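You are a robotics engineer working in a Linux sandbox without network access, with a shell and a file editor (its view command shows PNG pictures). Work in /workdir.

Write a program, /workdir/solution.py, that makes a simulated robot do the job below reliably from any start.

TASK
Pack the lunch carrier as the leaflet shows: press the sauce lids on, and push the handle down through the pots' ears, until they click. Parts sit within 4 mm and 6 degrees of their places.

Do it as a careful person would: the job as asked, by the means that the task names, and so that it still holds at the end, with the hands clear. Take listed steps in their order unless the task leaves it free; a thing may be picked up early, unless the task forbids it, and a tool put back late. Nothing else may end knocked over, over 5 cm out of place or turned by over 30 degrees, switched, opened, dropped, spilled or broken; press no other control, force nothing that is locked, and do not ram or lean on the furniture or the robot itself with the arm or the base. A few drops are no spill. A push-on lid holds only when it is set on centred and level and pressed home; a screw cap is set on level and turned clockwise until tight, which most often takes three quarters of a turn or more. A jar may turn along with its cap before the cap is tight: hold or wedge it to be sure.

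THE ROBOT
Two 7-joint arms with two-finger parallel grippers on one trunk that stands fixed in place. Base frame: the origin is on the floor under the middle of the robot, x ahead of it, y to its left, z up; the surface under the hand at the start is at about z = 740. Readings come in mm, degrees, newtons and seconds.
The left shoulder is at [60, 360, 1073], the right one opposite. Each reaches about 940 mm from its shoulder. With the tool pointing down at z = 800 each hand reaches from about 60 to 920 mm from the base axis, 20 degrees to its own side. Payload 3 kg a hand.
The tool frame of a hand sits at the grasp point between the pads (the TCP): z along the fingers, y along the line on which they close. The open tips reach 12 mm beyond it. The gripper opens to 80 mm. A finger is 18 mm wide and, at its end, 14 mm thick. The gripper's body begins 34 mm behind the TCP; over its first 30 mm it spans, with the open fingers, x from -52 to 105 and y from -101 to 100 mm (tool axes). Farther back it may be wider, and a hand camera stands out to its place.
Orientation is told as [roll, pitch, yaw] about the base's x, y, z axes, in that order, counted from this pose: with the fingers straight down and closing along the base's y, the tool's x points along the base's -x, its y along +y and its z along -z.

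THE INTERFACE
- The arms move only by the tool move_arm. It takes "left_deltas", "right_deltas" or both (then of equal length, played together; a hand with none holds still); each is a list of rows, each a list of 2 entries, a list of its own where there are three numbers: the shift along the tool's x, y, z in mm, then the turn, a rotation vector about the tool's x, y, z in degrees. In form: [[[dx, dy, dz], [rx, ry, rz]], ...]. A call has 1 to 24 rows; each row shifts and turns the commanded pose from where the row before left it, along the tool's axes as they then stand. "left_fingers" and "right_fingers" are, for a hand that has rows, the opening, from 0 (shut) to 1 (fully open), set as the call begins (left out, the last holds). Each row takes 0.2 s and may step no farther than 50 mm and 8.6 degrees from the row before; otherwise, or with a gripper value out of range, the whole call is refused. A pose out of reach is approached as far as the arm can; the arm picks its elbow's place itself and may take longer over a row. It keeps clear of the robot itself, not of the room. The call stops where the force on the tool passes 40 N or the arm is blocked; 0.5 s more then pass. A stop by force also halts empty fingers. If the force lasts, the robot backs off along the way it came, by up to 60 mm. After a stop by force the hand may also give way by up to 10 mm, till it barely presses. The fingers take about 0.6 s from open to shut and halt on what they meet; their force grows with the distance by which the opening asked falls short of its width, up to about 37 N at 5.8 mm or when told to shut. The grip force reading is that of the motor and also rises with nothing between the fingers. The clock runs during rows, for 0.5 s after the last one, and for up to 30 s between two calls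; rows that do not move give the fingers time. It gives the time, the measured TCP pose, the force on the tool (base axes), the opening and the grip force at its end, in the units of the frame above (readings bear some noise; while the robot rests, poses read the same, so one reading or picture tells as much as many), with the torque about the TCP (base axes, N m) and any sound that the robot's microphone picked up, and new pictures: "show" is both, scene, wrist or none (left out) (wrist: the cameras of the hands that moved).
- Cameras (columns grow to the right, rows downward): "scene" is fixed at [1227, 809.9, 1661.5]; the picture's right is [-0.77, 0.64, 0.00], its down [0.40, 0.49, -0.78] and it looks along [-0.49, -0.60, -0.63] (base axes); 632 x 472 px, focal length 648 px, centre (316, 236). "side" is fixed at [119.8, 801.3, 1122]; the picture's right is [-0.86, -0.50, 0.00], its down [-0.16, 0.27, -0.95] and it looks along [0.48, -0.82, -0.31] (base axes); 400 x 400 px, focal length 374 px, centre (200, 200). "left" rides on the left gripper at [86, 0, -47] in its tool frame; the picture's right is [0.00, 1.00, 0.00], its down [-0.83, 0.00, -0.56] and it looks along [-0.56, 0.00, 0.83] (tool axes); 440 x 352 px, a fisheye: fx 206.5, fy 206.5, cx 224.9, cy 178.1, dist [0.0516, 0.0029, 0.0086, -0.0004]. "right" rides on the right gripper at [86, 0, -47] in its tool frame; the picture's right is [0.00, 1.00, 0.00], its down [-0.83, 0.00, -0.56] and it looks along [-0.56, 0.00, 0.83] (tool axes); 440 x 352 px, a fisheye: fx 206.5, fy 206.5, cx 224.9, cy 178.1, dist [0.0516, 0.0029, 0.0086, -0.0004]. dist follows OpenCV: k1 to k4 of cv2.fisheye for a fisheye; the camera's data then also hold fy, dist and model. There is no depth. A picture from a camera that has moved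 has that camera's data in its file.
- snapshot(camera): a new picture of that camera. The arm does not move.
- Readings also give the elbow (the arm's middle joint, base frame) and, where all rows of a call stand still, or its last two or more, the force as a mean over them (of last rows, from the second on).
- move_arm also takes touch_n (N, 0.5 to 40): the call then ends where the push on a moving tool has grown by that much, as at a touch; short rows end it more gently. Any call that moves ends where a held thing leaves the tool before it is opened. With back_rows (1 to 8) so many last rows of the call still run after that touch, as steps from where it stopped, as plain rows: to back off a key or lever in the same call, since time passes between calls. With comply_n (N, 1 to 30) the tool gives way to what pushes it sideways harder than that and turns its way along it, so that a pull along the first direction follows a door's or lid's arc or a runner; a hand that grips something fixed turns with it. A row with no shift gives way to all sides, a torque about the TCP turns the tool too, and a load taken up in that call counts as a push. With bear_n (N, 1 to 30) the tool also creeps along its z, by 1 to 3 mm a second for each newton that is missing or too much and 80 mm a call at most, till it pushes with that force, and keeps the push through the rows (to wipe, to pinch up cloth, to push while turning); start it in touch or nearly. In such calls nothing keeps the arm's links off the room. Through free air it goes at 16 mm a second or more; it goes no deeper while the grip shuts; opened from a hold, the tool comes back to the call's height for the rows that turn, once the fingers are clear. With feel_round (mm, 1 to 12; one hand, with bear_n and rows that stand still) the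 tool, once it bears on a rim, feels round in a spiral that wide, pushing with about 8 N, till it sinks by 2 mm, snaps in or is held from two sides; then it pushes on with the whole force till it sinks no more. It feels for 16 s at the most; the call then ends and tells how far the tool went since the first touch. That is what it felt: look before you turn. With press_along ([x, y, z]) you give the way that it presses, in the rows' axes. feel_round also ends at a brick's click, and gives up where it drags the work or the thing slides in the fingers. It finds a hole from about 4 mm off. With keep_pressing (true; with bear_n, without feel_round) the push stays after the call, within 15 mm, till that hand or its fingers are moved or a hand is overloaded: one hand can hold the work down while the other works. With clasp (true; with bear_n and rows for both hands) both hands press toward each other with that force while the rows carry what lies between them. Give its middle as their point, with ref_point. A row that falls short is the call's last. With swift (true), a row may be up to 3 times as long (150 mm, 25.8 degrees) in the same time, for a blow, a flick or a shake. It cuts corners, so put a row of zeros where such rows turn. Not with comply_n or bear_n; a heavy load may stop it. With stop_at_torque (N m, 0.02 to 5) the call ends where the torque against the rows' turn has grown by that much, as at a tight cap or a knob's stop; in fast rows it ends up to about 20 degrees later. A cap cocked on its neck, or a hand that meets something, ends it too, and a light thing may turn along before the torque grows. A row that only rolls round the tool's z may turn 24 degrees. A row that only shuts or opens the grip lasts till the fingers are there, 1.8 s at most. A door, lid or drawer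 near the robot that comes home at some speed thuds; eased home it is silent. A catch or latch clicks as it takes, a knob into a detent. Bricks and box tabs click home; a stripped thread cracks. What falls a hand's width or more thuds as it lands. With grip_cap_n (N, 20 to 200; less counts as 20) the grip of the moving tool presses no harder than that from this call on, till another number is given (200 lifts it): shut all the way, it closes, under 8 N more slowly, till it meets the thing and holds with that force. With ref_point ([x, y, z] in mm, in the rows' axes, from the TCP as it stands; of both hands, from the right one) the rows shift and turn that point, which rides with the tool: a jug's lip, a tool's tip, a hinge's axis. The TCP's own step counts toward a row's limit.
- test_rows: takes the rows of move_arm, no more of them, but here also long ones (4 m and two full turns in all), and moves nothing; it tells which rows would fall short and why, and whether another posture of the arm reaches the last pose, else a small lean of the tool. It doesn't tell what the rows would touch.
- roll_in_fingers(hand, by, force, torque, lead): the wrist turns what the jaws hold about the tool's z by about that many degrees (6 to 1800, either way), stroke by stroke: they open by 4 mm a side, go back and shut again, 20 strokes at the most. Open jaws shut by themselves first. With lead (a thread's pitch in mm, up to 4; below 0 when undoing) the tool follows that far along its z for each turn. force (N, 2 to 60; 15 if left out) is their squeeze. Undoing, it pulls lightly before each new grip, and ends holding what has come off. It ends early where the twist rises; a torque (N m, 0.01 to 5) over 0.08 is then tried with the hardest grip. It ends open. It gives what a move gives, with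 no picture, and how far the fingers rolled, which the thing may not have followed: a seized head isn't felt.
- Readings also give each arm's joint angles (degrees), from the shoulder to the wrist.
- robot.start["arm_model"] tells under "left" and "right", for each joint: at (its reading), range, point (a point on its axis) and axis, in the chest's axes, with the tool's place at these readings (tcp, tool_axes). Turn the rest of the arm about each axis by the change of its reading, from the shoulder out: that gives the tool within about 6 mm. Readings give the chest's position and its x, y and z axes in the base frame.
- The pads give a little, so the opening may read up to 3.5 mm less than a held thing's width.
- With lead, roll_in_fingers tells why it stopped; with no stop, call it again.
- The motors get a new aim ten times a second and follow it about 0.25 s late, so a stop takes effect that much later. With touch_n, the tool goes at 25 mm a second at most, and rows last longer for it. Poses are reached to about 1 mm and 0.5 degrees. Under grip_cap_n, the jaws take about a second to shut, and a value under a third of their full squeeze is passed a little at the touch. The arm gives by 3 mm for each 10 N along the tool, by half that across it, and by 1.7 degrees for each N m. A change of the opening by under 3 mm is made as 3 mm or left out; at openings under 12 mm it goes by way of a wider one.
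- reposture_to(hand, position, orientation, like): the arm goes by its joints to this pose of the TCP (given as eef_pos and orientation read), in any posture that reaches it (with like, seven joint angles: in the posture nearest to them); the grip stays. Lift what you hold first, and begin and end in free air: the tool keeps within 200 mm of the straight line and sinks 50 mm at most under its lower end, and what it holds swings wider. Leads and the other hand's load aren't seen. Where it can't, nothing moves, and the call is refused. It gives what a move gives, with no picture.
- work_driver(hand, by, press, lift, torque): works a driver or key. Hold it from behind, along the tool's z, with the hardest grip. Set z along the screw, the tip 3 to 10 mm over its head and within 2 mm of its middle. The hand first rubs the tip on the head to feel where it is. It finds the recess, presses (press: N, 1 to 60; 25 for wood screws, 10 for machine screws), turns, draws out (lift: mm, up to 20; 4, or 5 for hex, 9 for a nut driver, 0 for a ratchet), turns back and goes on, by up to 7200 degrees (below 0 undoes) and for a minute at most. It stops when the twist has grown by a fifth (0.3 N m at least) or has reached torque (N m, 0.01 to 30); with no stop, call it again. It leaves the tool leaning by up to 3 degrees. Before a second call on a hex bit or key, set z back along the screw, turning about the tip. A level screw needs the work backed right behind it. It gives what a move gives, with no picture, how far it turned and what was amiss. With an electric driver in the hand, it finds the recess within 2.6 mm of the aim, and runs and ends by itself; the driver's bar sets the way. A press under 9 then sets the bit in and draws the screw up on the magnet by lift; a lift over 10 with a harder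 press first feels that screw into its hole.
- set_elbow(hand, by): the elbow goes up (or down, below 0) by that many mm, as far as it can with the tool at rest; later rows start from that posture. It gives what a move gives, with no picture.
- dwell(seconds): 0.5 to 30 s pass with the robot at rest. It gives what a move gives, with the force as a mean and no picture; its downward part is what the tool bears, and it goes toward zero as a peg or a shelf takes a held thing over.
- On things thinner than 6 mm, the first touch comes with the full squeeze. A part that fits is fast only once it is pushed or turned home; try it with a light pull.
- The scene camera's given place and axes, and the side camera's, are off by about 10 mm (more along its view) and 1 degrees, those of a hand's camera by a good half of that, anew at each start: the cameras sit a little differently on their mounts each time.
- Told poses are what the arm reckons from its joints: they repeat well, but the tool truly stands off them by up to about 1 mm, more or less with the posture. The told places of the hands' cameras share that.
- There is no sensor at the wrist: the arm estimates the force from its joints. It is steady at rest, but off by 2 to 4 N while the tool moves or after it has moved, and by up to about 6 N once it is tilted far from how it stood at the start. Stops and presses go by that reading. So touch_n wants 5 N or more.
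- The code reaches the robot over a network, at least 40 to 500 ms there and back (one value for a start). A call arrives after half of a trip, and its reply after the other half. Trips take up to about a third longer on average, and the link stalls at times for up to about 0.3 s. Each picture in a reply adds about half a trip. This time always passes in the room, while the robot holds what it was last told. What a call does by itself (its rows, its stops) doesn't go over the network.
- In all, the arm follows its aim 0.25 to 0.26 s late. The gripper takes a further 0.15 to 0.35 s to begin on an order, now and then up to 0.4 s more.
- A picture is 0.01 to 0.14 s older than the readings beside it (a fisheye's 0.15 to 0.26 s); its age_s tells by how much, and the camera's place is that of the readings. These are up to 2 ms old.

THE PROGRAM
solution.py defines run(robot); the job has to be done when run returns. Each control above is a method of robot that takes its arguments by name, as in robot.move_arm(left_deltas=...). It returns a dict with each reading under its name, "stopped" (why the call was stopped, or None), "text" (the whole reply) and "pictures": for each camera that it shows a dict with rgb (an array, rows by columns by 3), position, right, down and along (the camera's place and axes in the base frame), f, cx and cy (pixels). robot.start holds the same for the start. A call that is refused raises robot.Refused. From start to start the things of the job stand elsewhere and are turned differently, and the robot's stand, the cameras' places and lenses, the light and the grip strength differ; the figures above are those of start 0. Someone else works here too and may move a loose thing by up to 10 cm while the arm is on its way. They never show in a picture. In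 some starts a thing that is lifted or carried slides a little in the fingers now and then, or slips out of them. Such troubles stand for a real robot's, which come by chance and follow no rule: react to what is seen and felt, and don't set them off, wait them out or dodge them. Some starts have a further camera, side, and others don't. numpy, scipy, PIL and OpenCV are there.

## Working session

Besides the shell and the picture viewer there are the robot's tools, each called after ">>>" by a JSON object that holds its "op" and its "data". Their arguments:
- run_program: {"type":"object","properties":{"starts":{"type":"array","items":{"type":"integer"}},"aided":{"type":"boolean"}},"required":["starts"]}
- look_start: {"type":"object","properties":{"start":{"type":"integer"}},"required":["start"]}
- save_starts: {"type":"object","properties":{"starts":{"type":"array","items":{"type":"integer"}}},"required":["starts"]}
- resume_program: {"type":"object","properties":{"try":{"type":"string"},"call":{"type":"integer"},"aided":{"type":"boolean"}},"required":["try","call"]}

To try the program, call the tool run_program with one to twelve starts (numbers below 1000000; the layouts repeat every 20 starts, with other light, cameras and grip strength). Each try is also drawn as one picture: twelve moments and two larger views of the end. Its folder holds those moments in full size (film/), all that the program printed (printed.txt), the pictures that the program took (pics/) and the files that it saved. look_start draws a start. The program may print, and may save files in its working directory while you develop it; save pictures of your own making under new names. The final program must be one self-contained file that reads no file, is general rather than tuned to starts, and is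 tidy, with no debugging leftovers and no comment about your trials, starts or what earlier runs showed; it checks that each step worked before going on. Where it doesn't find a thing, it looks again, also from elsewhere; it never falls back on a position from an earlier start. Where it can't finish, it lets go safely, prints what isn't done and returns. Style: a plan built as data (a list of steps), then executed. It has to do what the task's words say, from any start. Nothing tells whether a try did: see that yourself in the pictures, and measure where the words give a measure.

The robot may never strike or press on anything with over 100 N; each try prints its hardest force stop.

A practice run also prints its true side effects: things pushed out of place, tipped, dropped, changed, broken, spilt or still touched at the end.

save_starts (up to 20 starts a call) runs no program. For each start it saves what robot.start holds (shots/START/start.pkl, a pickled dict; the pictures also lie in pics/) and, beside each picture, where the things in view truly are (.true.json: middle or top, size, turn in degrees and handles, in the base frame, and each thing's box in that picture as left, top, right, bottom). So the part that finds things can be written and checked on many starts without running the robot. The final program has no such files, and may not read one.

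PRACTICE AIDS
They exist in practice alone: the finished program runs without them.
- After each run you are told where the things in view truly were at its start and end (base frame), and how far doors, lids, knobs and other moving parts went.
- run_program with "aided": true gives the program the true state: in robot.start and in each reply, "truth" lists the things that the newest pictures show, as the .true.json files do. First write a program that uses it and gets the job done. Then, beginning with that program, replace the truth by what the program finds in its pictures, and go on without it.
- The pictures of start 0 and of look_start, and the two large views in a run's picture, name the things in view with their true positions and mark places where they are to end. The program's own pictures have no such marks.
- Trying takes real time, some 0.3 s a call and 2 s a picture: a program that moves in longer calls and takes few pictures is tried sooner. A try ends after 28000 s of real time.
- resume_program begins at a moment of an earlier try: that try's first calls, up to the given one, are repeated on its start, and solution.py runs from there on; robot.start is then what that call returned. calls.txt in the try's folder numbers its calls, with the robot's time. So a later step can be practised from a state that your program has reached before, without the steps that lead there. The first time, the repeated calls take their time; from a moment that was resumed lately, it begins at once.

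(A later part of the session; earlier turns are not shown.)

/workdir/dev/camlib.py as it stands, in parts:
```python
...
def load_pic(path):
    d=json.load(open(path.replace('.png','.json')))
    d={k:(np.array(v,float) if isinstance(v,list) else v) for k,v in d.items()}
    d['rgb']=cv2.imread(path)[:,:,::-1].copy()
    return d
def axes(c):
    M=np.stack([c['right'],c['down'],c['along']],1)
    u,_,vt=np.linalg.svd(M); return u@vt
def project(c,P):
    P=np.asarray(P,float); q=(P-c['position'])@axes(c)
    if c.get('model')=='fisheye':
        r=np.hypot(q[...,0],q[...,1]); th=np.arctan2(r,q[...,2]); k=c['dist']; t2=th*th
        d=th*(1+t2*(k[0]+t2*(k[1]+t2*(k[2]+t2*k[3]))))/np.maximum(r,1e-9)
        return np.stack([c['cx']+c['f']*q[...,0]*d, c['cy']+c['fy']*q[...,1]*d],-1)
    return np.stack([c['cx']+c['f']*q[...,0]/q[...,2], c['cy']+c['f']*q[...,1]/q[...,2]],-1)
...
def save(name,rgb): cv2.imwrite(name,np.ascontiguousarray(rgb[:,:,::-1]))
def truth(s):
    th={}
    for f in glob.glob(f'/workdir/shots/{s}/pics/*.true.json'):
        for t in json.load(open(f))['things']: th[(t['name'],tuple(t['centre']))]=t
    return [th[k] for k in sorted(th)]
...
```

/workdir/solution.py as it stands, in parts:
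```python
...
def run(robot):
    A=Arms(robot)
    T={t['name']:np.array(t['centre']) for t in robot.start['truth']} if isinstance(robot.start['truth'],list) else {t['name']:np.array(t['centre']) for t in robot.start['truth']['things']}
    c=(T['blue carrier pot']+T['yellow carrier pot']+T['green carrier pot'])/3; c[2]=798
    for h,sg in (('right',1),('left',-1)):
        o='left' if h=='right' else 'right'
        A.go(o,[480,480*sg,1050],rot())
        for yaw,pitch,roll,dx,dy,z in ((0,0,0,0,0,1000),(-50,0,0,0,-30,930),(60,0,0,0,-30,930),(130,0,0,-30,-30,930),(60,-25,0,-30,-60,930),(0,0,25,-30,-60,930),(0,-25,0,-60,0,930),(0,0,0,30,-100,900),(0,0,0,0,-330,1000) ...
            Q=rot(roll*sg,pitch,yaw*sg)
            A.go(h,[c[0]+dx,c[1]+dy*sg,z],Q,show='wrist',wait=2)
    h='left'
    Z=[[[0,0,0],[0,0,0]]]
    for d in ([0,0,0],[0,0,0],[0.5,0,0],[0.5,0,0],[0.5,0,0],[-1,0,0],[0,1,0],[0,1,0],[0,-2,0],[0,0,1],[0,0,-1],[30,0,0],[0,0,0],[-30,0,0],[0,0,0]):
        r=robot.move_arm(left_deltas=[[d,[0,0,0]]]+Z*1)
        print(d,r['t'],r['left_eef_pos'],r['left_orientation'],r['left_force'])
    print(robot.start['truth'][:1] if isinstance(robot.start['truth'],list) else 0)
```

View /workdir/v/all_left.png

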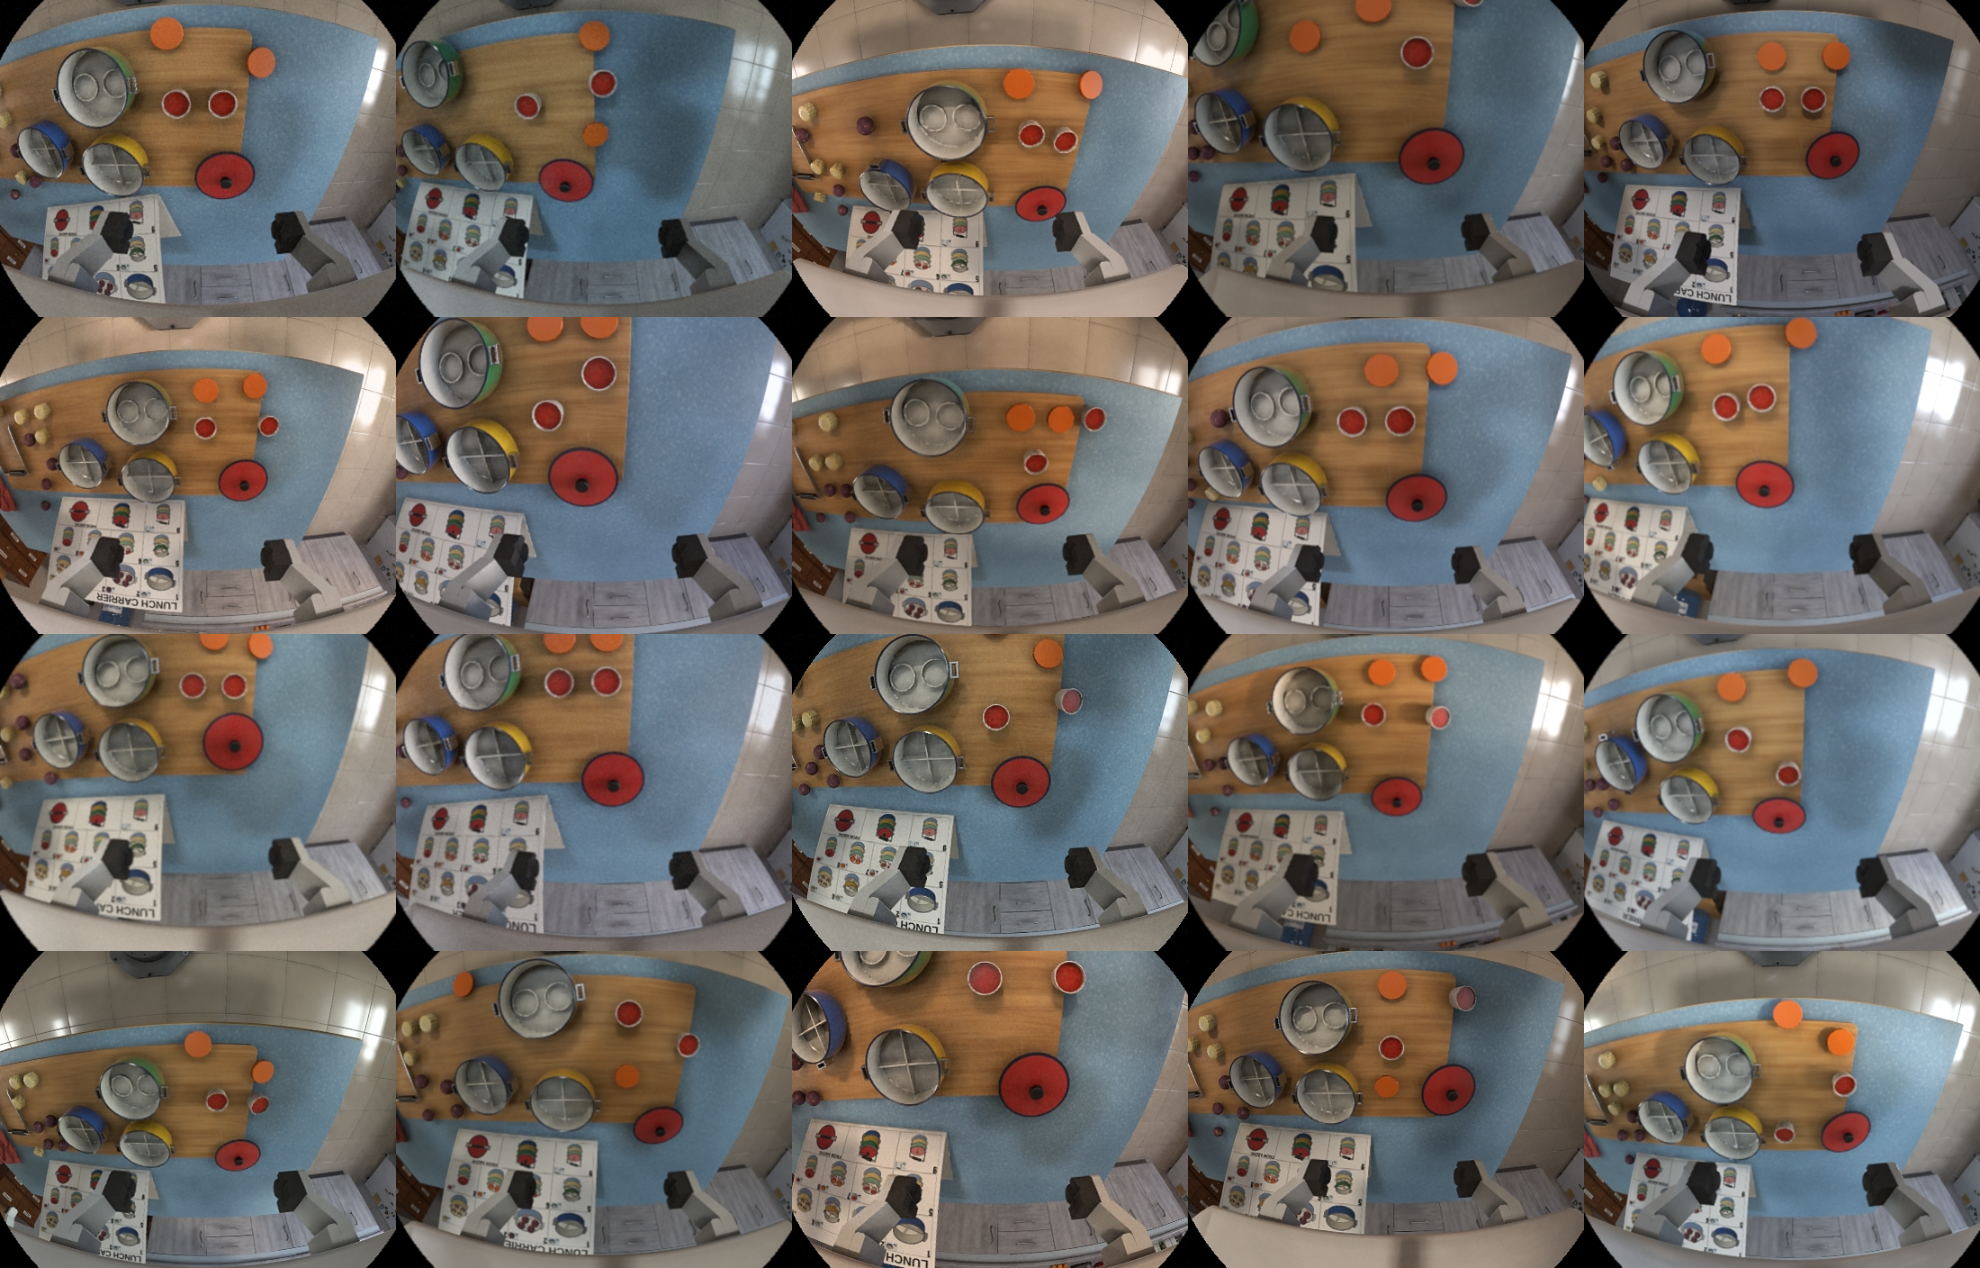

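View /workdir/v/all_right.png

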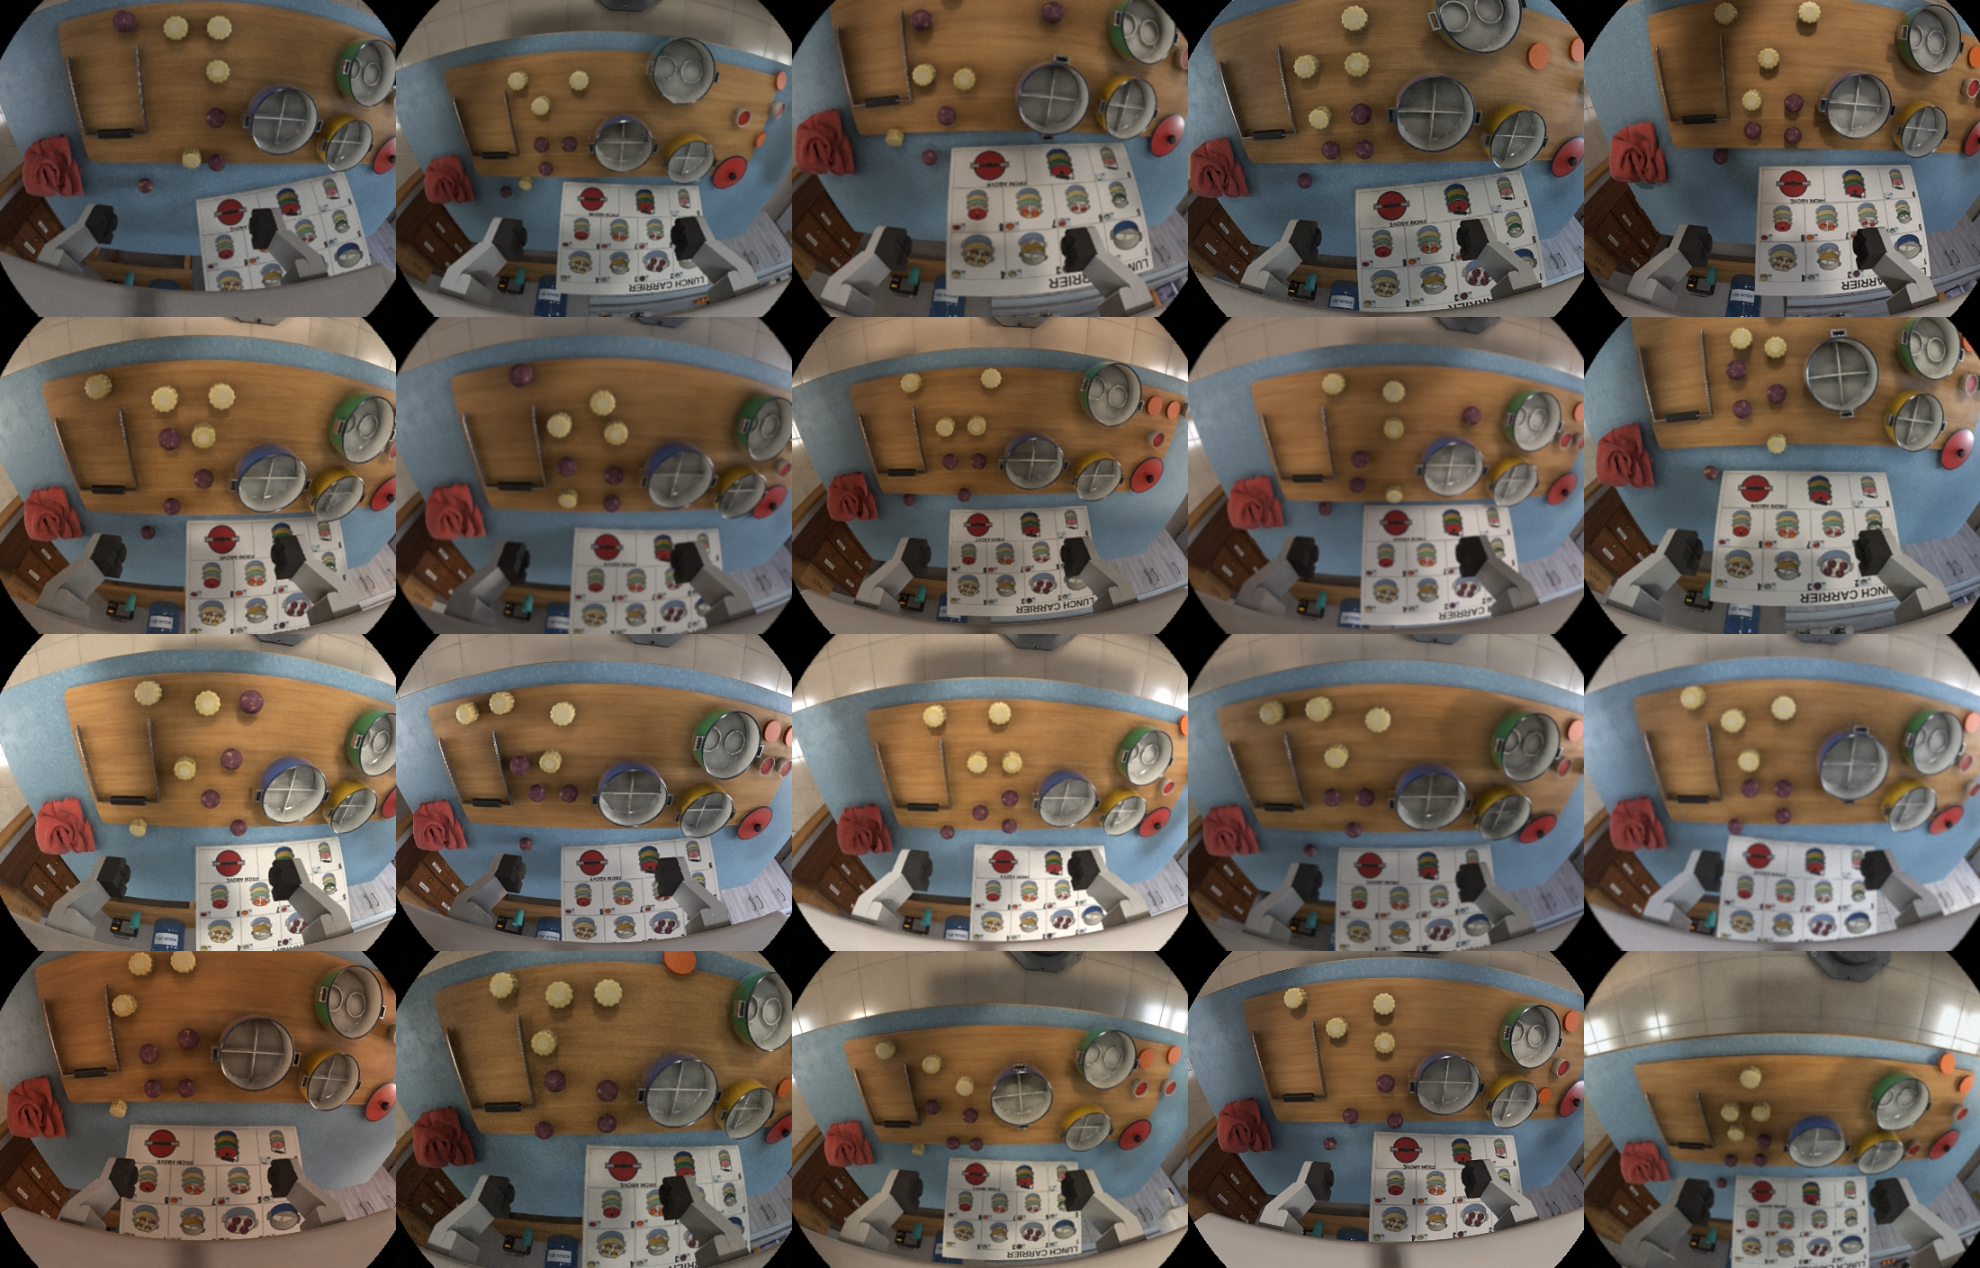

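```bash
cd /workdir/dev; cat > colstat.py <<'EOF'
from camlib import *
import collections
def wood(rgb):
    f=rgb.astype(np.float32)+1; r,g,b=f[...,0],f[...,1],f[...,2]
    m=(g/r>0.5)&(g/r<0.9)&(b/g<0.72)&(b/g>0.3)&(r>45)
    m[250:]=False
    return np.median(f[m],0)
S=collections.defaultdict(list)
for s in range(20):
    for h in ('left','right'):
        c=load_pic(f'../shots/{s}/pics/000_{h}.png'); w=wood(c['rgb'])
        f=cv2.GaussianBlur(c['rgb'].astype(np.float32),(0,0),0.8)*(np.array([140,100,58])/w)
        S['woodraw'].append(w[None])
        for t in json.load(open(f'../shots/{s}/pics/000_{h}.true.json'))['things']:
            l,tp,r,b=t['box']
            if l<30 or r>410 or tp<3 or b>235: continue
            cx,cy,a,bb=(l+r)/2,(tp+b)/2,(r-l)*.18,(b-tp)*.18
            S[t['name']].append(f[int(cy-bb):int(cy+bb)+1,int(cx-a):int(cx+a)+1].reshape(-1,3))
        T=truth(s); y0=[t for t in T if 'yellow' in t['name']][0]['centre'][1]-175
        for name,P in (('wood',[[x,y0+y,748] for x in range(460,740,20) for y in range(-400,380,20)]),('table',[[x,y0+y,740] for x in range(450,800,20) for y in (520,560,600)]+[[800,y0+y,740] for y in range(-440,-250,20)])):
            P=np.array([p for p in P if all(np.hypot(p[0]-t['centre'][0],p[1]-t['centre'][1])>t['size'][0]/2+45 for t in T) and not(name=='wood' and p[1]<y0-240 and 490<p[0]<710)],float)
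            uv=project(c,P).round().astype(int); uv=uv[(uv[:,0]>50)&(uv[:,0]<390)&(uv[:,1]>20)&(uv[:,1]<225)]
            S[name].append(f[uv[:,1],uv[:,0]])
np.set_printoptions(precision=2,suppress=True,linewidth=200)
for k,v in S.items():
    v=np.vstack(v)+1; q=[1,10,50,90,99]
    print(k.ljust(20),'R',np.percentile(v[:,0],q).round(),'G/R',np.percentile(v[:,1]/v[:,0],q),'B/G',np.percentile(v[:,2]/v[:,1],q))
im=np.zeros((600,800,3),np.uint8)+255
for k,col in (('wood',(0,80,130)),('table',(255,150,0)),('boiled potato',(130,0,130)),('corn cob slice',(0,200,200)),('sauce cup lid',(0,130,255)),('chilli sauce cup',(0,0,255)),('red carrier lid',(0,0,100)),('green carrier pot',(100,100,100))):
    v=np.vstack(S[k])+1; v=v[np.random.permutation(len(v))[:2500]]
    for p in v: cv2.circle(im,(int(200+np.log(p[0]/p[1])*300),int(250-np.log(p[2]/p[1])*300)),1,col,-1)
for x in np.arange(-.5,2,.5):
    for y in np.arange(-1,1,.5): cv2.putText(im,f'+{x},{y}',(int(195+x*300),int(254-y*300)),0,.4,(0,0,0))
cv2.imwrite('../v/a.png',im)
EOF
python3 colstat.py
```

```text
Traceback (most recent call last):
  File "/workdir/dev/colstat.py", line 15, in <module>
    l,tp,r,b=t['box']
             ~^^^^^^^
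KeyError: 'box'
```

View /workdir/v/a.png

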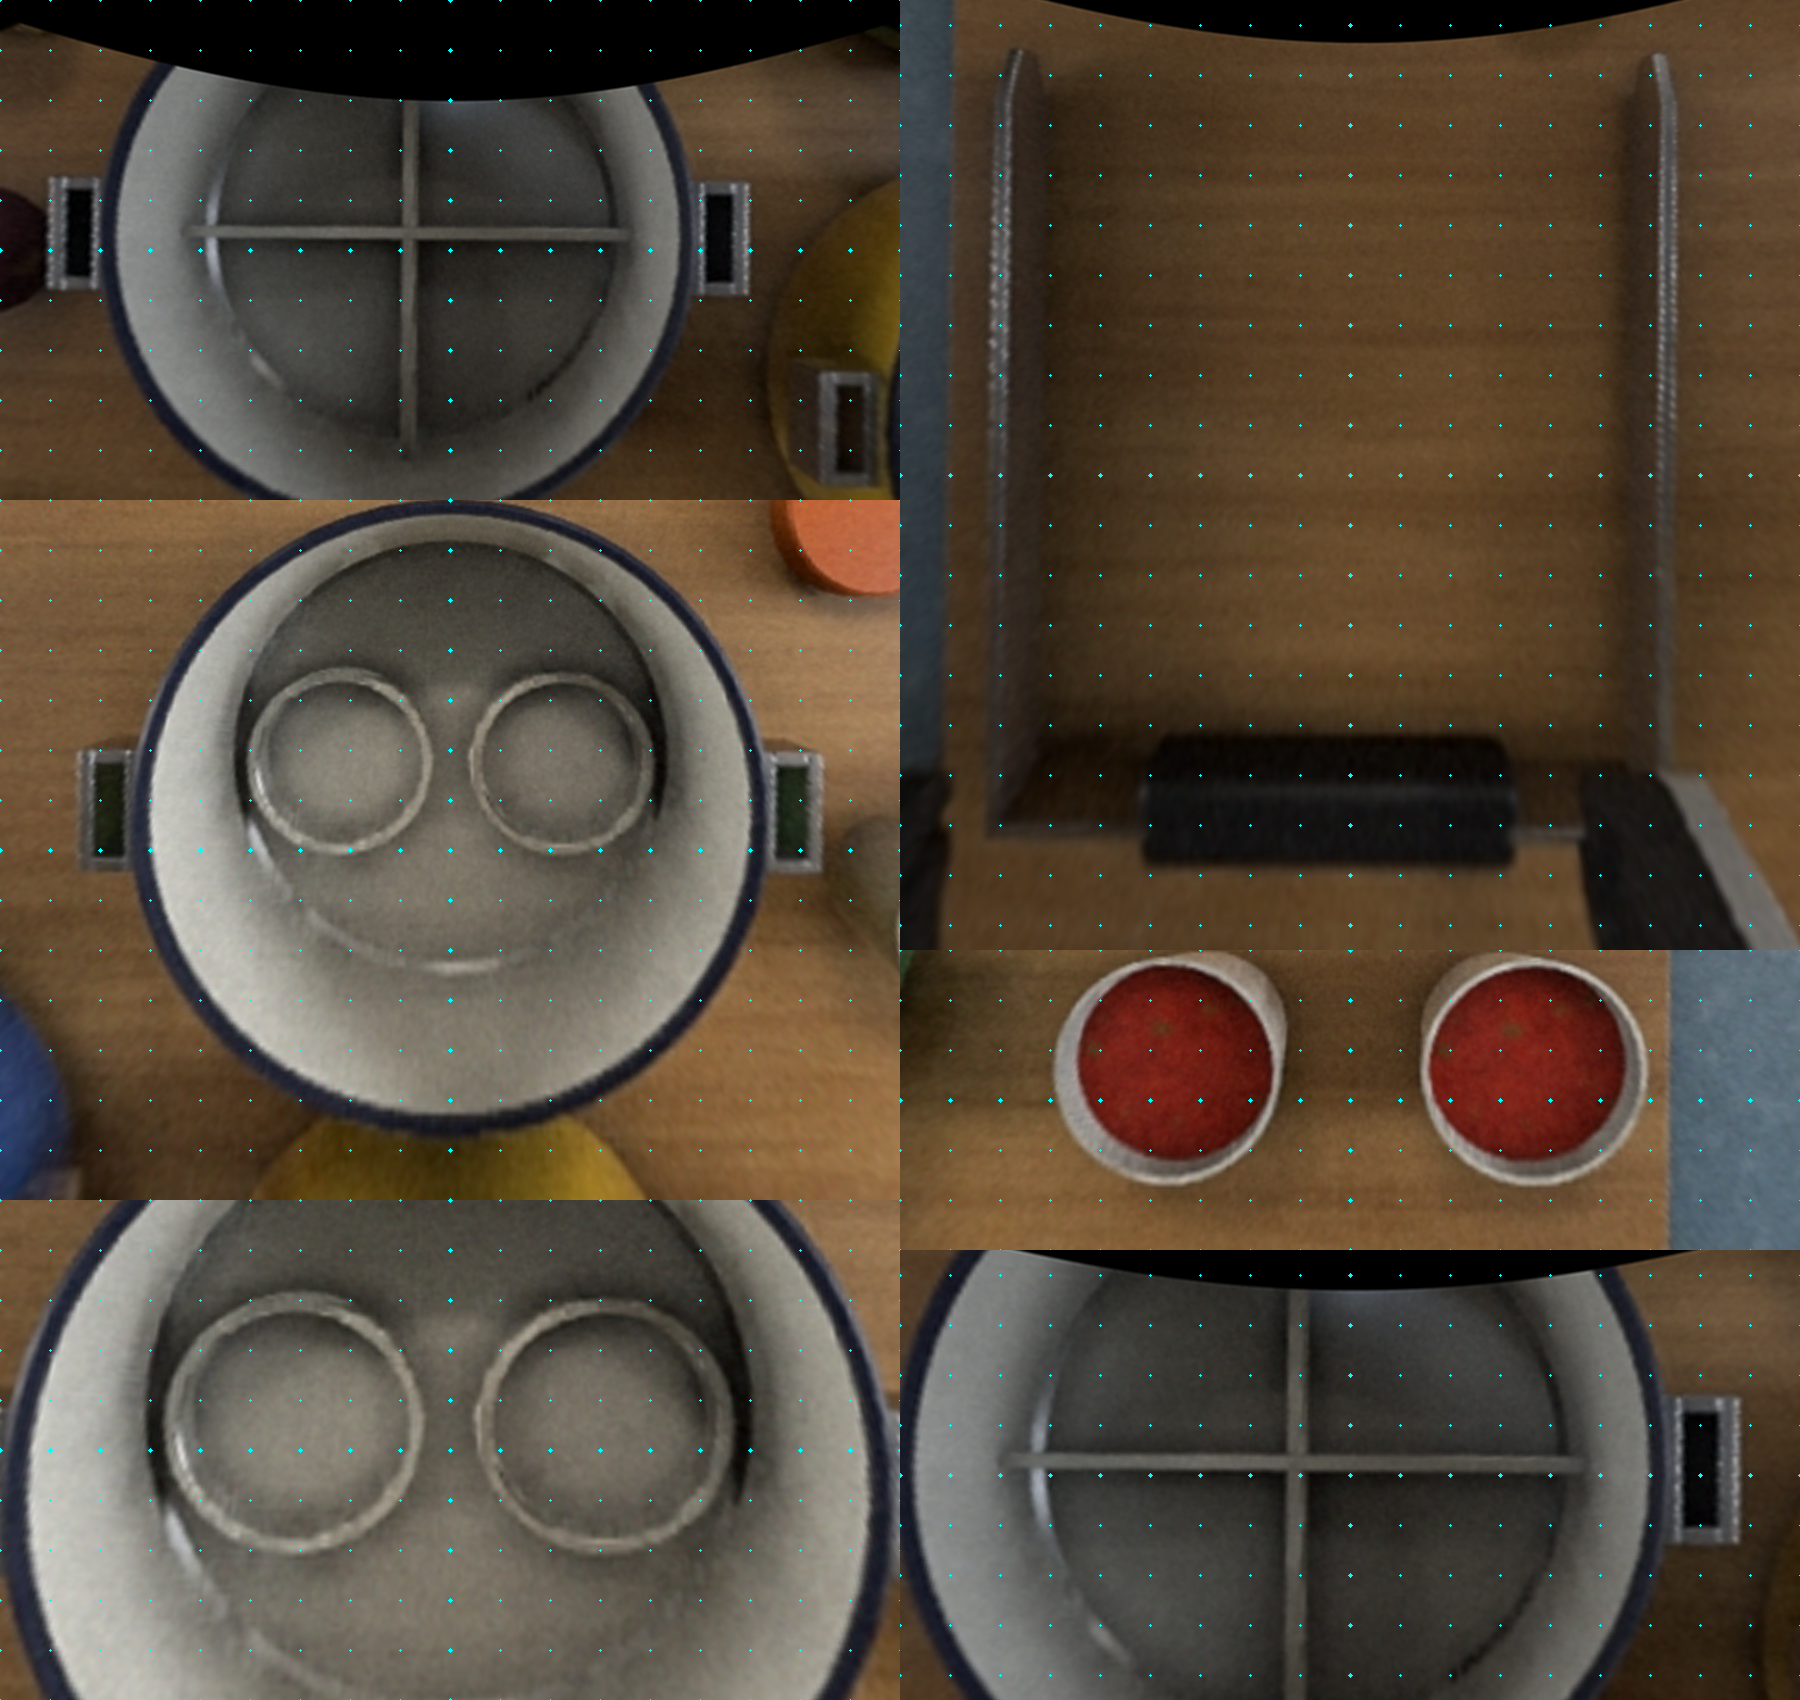

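```bash
cd /workdir/dev; sed -i "s/            l,tp,r,b=t\['box'\]/            l,tp,r,b=t.get('box',[0,0,0,0])/" colstat.py; python3 colstat.py
```

```text
woodraw              R [ 99. 106. 119. 144. 158.] G/R [0.64 0.69 0.72 0.75 0.78] B/G [0.55 0.58 0.61 0.64 0.65]
yellow carrier pot   R [ 66.  82. 109. 139. 164.] G/R [0.83 0.95 0.97 0.99 1.01] B/G [0.61 0.85 0.88 0.92 0.96]
green carrier pot    R [ 75.  96. 134. 164. 179.] G/R [0.89 0.93 0.96 0.98 1.  ] B/G [0.8  0.85 0.88 0.91 0.93]
red carrier lid      R [ 30.  43. 127. 153. 177.] G/R [0.24 0.27 0.31 0.67 0.94] B/G [0.74 0.78 0.83 0.92 0.97]
boiled potato        R [ 54.  72.  90. 107. 124.] G/R [0.57 0.6  0.62 0.66 0.69] B/G [0.88 0.96 1.04 1.09 1.12]
chilli sauce cup     R [114. 128. 145. 161. 205.] G/R [0.25 0.27 0.3  0.46 0.73] B/G [0.55 0.61 0.69 0.86 0.99]
sauce cup lid        R [166. 180. 198. 237. 249.] G/R [0.44 0.45 0.49 0.53 0.59] B/G [0.27 0.31 0.44 0.59 0.7 ]
wood                 R [107. 128. 150. 176. 195.] G/R [0.68 0.7  0.71 0.73 0.77] B/G [0.54 0.55 0.58 0.62 0.68]
table                R [ 65.  82. 109. 130. 167.] G/R [1.1  1.15 1.19 1.23 1.26] B/G [0.99 1.02 1.05 1.08 1.1 ]
blue carrier pot     R [ 54.  82. 107. 144. 172.] G/R [0.9  0.93 0.96 0.98 1.08] B/G [0.79 0.83 0.87 0.92 1.23]
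corn cob slice       R [135. 161. 201. 215. 226.] G/R [0.82 0.84 0.88 0.9  0.91] B/G [0.57 0.61 0.7  0.74 0.75]
```

```bash
mkdir -p /workdir/dev/src; cd /workdir/dev; cat > src/10_geometry.py <<'EOF'
import cv2
import numpy as np
from scipy.optimize import least_squares
from scipy.spatial.transform import Rotation

UP = np.array([0.0, 0.0, 1.0])
DOWN_POSE = np.diag([-1.0, 1.0, -1.0])


def vec(*values):
    return np.array(values, float)


def unit(v):
    return v / np.maximum(np.linalg.norm(v, axis=-1, keepdims=True), 1e-9)


def heading(degrees):
    """Level unit vector(s) at this angle from the base's x."""
    a = np.radians(degrees)
    return np.stack([np.cos(a), np.sin(a), np.zeros_like(a)], -1)


def bearing(v):
    return float(np.degrees(np.arctan2(v[1], v[0])))


def wrap(degrees, period=360.0):
    return (degrees + period / 2) % period - period / 2


def turn(rotation_vector):
    """Rotation matrix of a rotation vector given in degrees."""
    return Rotation.from_rotvec(np.asarray(rotation_vector, float), degrees=True).as_matrix()


def turn_of(matrix):
    return Rotation.from_matrix(matrix).as_rotvec(degrees=True)


def angle_between(a, b):
    return float(np.degrees(np.arccos(np.clip(unit(a) @ unit(b), -1, 1))))


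def swing(a, b):
    """The least rotation that takes direction a to direction b."""
    return turn(unit(np.cross(a, b)) * angle_between(a, b))


def attitude(yaw=0.0, pitch=0.0, roll=0.0):
    """Tool axes for an orientation as the robot tells it."""
    return Rotation.from_euler("xyz", [roll, pitch, yaw], degrees=True).as_matrix() @ DOWN_POSE


def flat_distance(a, b):
    return float(np.hypot(a[0] - b[0], a[1] - b[1]))
EOF
cat > src/20_view.py <<'EOF'


# ---------------------------------------------------------------- pictures

class View:
    """One picture of a hand's fisheye camera, with the tool's pose at that moment."""

    def __init__(self, picture, tcp, tool, gap, lens):
        self.lens, self.tcp, self.tool, self.gap = lens, tcp, tool, gap
        self.raw = cv2.GaussianBlur(picture["rgb"].astype(np.float32), (0, 0), 0.7)
        u, _, vt = np.linalg.svd(np.stack([picture[k] for k in ("right", "down", "along")], 1))
        self.told_axes, self.told_place = u @ vt, np.array(picture["position"], float)
        self.focal = vec(picture["f"], picture["fy"])
        self.centre = vec(picture["cx"], picture["cy"])
        self.dist = np.array(picture["dist"], float)
        self.remount(lens.mount)

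    def remount(self, mount):
        """Applies a correction of the camera's seat: a shift and a turn in its own axes."""
        self.place = self.told_place + self.told_axes @ mount[:3]
        self.axes = self.told_axes @ turn(mount[3:6])

    def project(self, points):
        q = (points - self.place) @ self.axes
        off = np.hypot(q[..., 0], q[..., 1])
        angle = np.arctan2(off, q[..., 2])
        bent = angle * np.polyval(np.append(self.dist[::-1], 1.0), np.minimum(angle, 1.4) ** 2)
        return self.centre + self.focal * q[..., :2] * (bent / np.maximum(off, 1e-9))[..., None]

    def sees(self, points, margin=3.0):
        """Which points are in the picture and not behind the hand's own fingers or body."""
        uv = self.project(points)
        height, width = self.raw.shape[:2]
        seen = (uv > 2).all(-1) & (uv[..., 0] < width - 3) & (uv[..., 1] < height - 3)
        seen &= np.linalg.norm(uv - self.centre, axis=-1) < 1.08 * self.focal[0]
        eye, q = (self.place - self.tcp) @ self.tool, (points - self.tcp) @ self.tool
        for x in (21.0, 9.0, 0.0, -9.0):
            part = (eye[0] - x) / np.maximum(eye[0] - q[..., 0], 1e-6)
            y, z = (eye[k] + part * (q[..., k] - eye[k]) for k in (1, 2))
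            if x > 10:
                hidden = z < -32 + margin
            else:
                out = np.abs(y) - self.gap / 2
                hidden = (z < 12 + margin) & (out > -margin) & (out < 18 - 0.35 * z + margin)
            seen &= ~(hidden & (part < 1))
        return seen

    def pixels(self, uv):
        """White-balanced colours at these picture places."""
        flat = uv.reshape(-1, uv.shape[-2], 2).astype(np.float32)
        rgb = cv2.remap(self.raw, flat, None, cv2.INTER_LINEAR, borderMode=cv2.BORDER_REPLICATE)
        return rgb.reshape(uv.shape[:-1] + (3,)) * self.lens.gain + 1.0

    def colours(self, points):
        return self.pixels(self.project(points))


class Lens:
    """What is known of one hand's camera: its true seat and its colour balance."""

    WOOD = vec(140, 104, 69)

    def __init__(self):
        self.mount = np.zeros(6)
        self.gain = np.ones(3, np.float32)

    def balance(self, views):
        rgb = np.concatenate([v.raw[:240].reshape(-1, 3) for v in views]) + 1
        r, g, b = rgb.T
        wood = (g > 0.5 * r) & (g < 0.9 * r) & (b > 0.3 * g) & (b < 0.72 * g) & (r > 45)
        if wood.sum() > 2000:
            self.gain = (self.WOOD / np.median(rgb[wood], 0)).astype(np.float32)


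def brightness(rgb):
    return rgb.mean(-1)


class Edges:
    """Edge points found near a model's outline in one view.

    The outline is (points, tangents, outward directions); `feature` maps colours to a value
    that falls when the edge is crossed outward.
    """

    def __init__(self, view, outline, feature, reach, least, margin=3.0):
        points, tangents, outward = outline
        uv = view.project(points)
        along = view.project(points + 0.5 * tangents) - uv
        normal = unit(np.stack([along[:, 1], -along[:, 0]], -1))
        normal *= np.sign(((view.project(points + 0.5 * outward) - uv) * normal).sum(-1))[:, None]
        steps = np.arange(-reach - 1.5, reach + 1.6, 0.5)
        line = uv[:, None] + steps[None, :, None] * normal[:, None]
        side = unit(along)[:, None]
        value = feature(sum(view.pixels(line + k * side) for k in (-1, 0, 1)) / 3)
        fall, steps = value[:, :-4] - value[:, 4:], steps[2:-2]
        k = 1 + np.argmax((fall * (1 - 0.5 * (steps / (reach + 1)) ** 2))[:, 1:-1], 1)
        before, peak, after = (fall[np.arange(len(k)), k + j] for j in (-1, 0, 1))
        fine = np.clip(0.5 * (before - after) / np.minimum(before - 2 * peak + after, -1e-6), -1, 1)
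        self.view, self.normal = view, normal
        self.found = uv + (steps[k] + 0.5 * fine)[:, None] * normal
        self.visible = view.sees(points, margin)
        self.good = self.visible & (peak > least)

    def misfit(self, points):
        """Pixels by which the outline lies outside the edges found; 0 where there is none."""
        return ((self.view.project(points) - self.found) * self.normal).sum(-1) * self.good


def circle(centre, radius, axis=UP, count=72):
    outward = heading(np.arange(count) * 360.0 / count) @ swing(UP, axis).T
    return centre + radius * outward, np.cross(axis, outward), outward
EOF
cat > off.py <<'EOF'
# offline helpers
import glob, json, os, sys, pickle, numpy as np, cv2
import camlib
src=''.join(open(f).read() for f in sorted(glob.glob('/workdir/dev/src/*.py')))
exec(compile(src,'sol','exec'),globals())
np.set_printoptions(precision=2,suppress=True,linewidth=200)
CAM_AXES=np.array([[0,1,0],[-np.cos(np.radians(34.3)),0,-np.sin(np.radians(34.3))],[-np.sin(np.radians(34.3)),0,np.cos(np.radians(34.3))]]).T
def mkview(pic,lens,gap=80):
    if isinstance(pic,str): pic=camlib.load_pic(pic)
    tool=camlib.axes(pic)@CAM_AXES.T
    return View(pic,pic['position']-tool@np.array([86.4,0,-47.3]),tool,gap,lens)
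def run_views(run,hand,lens):
    run=glob.glob(f'/workdir/runs/{run}')[0]
    return [mkview(f,lens) for f in sorted(glob.glob(f'{run}/pics/*_{hand}.png'))]
def canvas(v,sc=2): return cv2.resize(np.clip(v.raw*v.lens.gain,0,255).astype(np.uint8),None,fx=sc,fy=sc,interpolation=cv2.INTER_CUBIC)
def dots(im,uv,col,sc=2,r=1):
    for p in np.asarray(uv).reshape(-1,2):
        if np.all(np.abs(p)<5000): cv2.circle(im,(int(round(((p[0]+.5)*sc-.5)*16)),int(round(((p[1]+.5)*sc-.5)*16))),int(r*16),col,-1,cv2.LINE_AA,4)
def montage(name,ims,cols):
    h=max(i.shape[0] for i in ims); w=max(i.shape[1] for i in ims)
    ims=[cv2.copyMakeBorder(i,0,h-i.shape[0],0,w-i.shape[1],cv2.BORDER_CONSTANT) for i in ims]
    while len(ims)%cols: ims.append(np.zeros_like(ims[0]))
    camlib.save(f'/workdir/v/{name}.png',np.vstack([np.hstack(ims[i:i+cols]) for i in range(0,len(ims),cols)]))
def plane(v,o,ex,ey,w,h,res,grid=10):
    gx,gy=np.meshgrid(np.arange(-w/2,w/2,res),np.arange(-h/2,h/2,res))
    im=np.clip(v.colours(np.asarray(o,float)+gx[...,None]*np.asarray(ex)+gy[...,None]*np.asarray(ey)),0,255).astype(np.uint8).copy()
    if grid:
        for g in np.arange(-(w//2//grid)*grid,w/2+1,grid):
            for k in np.arange(-(h//2//grid)*grid,h/2+1,grid):
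                cv2.circle(im,(int(round((g+w/2)/res)),int(round((k+h/2)/res))),2 if (g==0 or k==0) else 1,(0,255,255),-1)
    return im
def top(v,o,w,h,res,grid=10): return plane(v,o,[0,1,0],[1,0,0],w,h,res,grid)
EOF
cat > cal1.py <<'EOF'
from off import *
def cal(views,pots,free,R0=63,verbose=False):
    # x: mount6, pots6, z, R, f scale, cx, cy, pixel bias
    x=np.r_[np.zeros(6),np.ravel(pots),798,R0,0,0,0,0]
    sig=np.r_[[20]*3,[2]*3,[50]*6,[1e-3]*6]
    for k,(i,s) in dict(z=(12,10),R=(13,5),f=(14,5),cx=(15,5),cy=(16,5),b=(17,2)).items():
        if k in free: sig[i]=s
    if 'fix' in free: sig[6:12]=1e-3
    x0=x.copy()
    def setv(x):
        for v in views: v.remount(x[:6]); v.focal=vec(206.5,206.5)+x[14]; v.centre=vec(224.9,178.1)+x[15:17]
    def outl(x,j): return circle(vec(x[6+2*j],x[7+2*j],x[12]),x[13])
    for reach in (14,10,6,4,3,2,2):
        setv(x)
        E=[(j,Edges(v,outl(x,j),brightness,reach,12,margin=6)) for v in views for j in range(3)]
        def res(x):
            setv(x); P=[outl(x,j)[0] for j in range(3)]
            return np.concatenate([(e.misfit(P[j])+x[17])[e.good] for j,e in E]+[(x-x0)/sig])
        r=least_squares(res,x,loss='cauchy',f_scale=max(.4,reach/6),x_scale=np.minimum(sig,1),max_nfev=12); x=r.x
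    setv(x)
    return x,np.median(np.abs(r.fun)),E
if __name__=='__main__':
  for s in (0,3,8,14):
    T=camlib.truth(s); pots=[t['centre'][:2] for t in T if 'pot' in t['name'].split()]
    for h in ('right','left'):
        L=Lens(); V=run_views(f'004_start{s}',h,L)[1:]; L.balance(V)
        for free in (['z','R','b'],['z','R','b','f','cx','cy']):
            x,m,E=cal(V,pots,free)
            print(s,h,x[:6],'pots',x[6:12]-np.ravel(pots),x[12:],round(m,3))
EOF
time python3 cal1.py
```

```text
0 right [11.53  7.3  -4.35  0.49  0.38 -0.46] pots [-0.56  0.73 -0.2  -0.44 -0.66 -0.08] [795.75  63.46   0.    -0.     0.    -0.79] 0.242
0 right [10.37  7.75 -4.99  0.4  -0.68 -0.48] pots [-0.51  0.49 -0.21 -0.26 -0.59  0.08] [795.9   63.7    0.17  -4.83   0.53  -0.89] 0.231
0 left [-0.29  4.43  0.63 -0.03  0.44 -0.18] pots [-0.54 -0.21 -1.08  0.28 -0.98  0.26] [795.11  63.63   0.    -0.    -0.    -0.65] 0.225
0 left [-0.55  4.33 -0.07  0.09 -0.02 -0.18] pots [-0.56 -0.19 -1.11  0.33 -0.97  0.21] [795.1   63.62   0.62  -1.87  -0.52  -0.65] 0.213
3 right [ 2.37  0.53 -0.26  0.43 -0.33  0.52] pots [ 0.91  0.5   1.7   0.31  1.15 -0.08] [795.52  63.23  -0.    -0.    -0.    -0.7 ] 0.233
3 right [ 2.21 -0.02  1.15  0.73 -0.69  0.47] pots [ 0.85  0.54  1.91  0.31  1.05 -0.07] [795.59  62.92  -0.97  -1.46  -1.5   -0.5 ] 0.221
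3 left [ -4.61  -0.82 -11.27   0.06  -0.28   0.28] pots [ 1.34 -0.08  1.46  0.41  1.6  -0.51] [795.52  63.58   0.    -0.     0.    -0.74] 0.248
3 left [ -4.9   -0.8  -11.37   0.04  -0.54   0.27] pots [ 1.35 -0.08  1.47  0.41  1.54 -0.51] [795.51  63.55   0.1   -1.16   0.11  -0.73] 0.245
8 right [1.87 0.64 0.83 0.48 0.33 0.2 ] pots [ 0.41  1.59  0.3   1.1  -0.02  1.43] [793.36  63.64   0.    -0.    -0.    -0.86] 0.219
8 right [ 1.34  0.54  0.41  0.65 -0.13  0.16] pots [0.49 1.46 0.22 1.16 0.01 1.56] [793.44  63.71   0.2   -2.15  -0.75  -0.86] 0.214
8 left [ 2.06 -6.52 -7.23  0.44  0.04 -0.41] pots [3.02 1.26 2.44 1.46 2.25 1.66] [796.08  63.56  -0.    -0.    -0.    -0.67] 0.238
8 left [ 1.67 -6.82 -6.74  0.72 -0.31 -0.37] pots [2.94 1.33 2.52 1.5  2.2  1.6 ] [796.17  63.4   -0.28  -1.57  -1.26  -0.58] 0.227
14 right [-5.12  1.94 -0.32  0.44  0.62 -0.25] pots [0.61 0.32 1.06 0.02 1.06 0.04] [793.5   63.67   0.    -0.    -0.    -0.78] 0.26
14 right [-5.77  1.93 -0.46  0.56 -0.04 -0.3 ] pots [0.63 0.21 1.06 0.05 1.02 0.16] [793.52  63.76   0.07  -2.95  -0.43  -0.82] 0.257
14 left [ 0.42 -2.6  -0.27 -0.15 -0.34  0.51] pots [2.68 0.1  2.33 0.32 2.28 0.44] [795.75  63.73   0.    -0.     0.    -0.78] 0.224
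14 left [ 0.1  -2.59 -0.6  -0.21 -0.81  0.49] pots [2.68 0.11 2.3  0.33 2.27 0.48] [795.7   63.76   0.22  -1.99   0.26  -0.79] 0.213
real	0m19.087s
user	0m35.897s
sys	0m0.265s
```

```bash
cd /workdir/dev; cat > cal2.py <<'EOF'
from cal1 import *
import cal1
ims=[]; M={}
for s in (0,3,8,14):
    T=camlib.truth(s); pots=[t['centre'][:2] for t in T if 'pot' in t['name'].split()]
    for h in ('right','left'):
        L=Lens(); V=run_views(f'004_start{s}',h,L)[1:]; L.balance(V)
        x,m,E=cal(V,pots,['z','R','b']); M[s,h]=(x[:6],L.gain)
        a=[plane(v,v.tcp+v.tool@vec(9,0,-12),v.tool[:,1],-v.tool[:,2],150,60,0.17,0) for v in V]
        v=V[0]; im=np.median(a,0).astype(np.uint8)
        for y in range(-70,71,10):
            for z in (12,0,-10,-20,-34): cv2.circle(im,(int((y+75)/.17),int((30-12-z)/.17)),2,(255,255,0),-1)
        ims.append(im)
montage('a',ims,2)
pickle.dump(M,open('mounts.pkl','wb'))
EOF
python3 cal2.py
```

```text
(no output)
```

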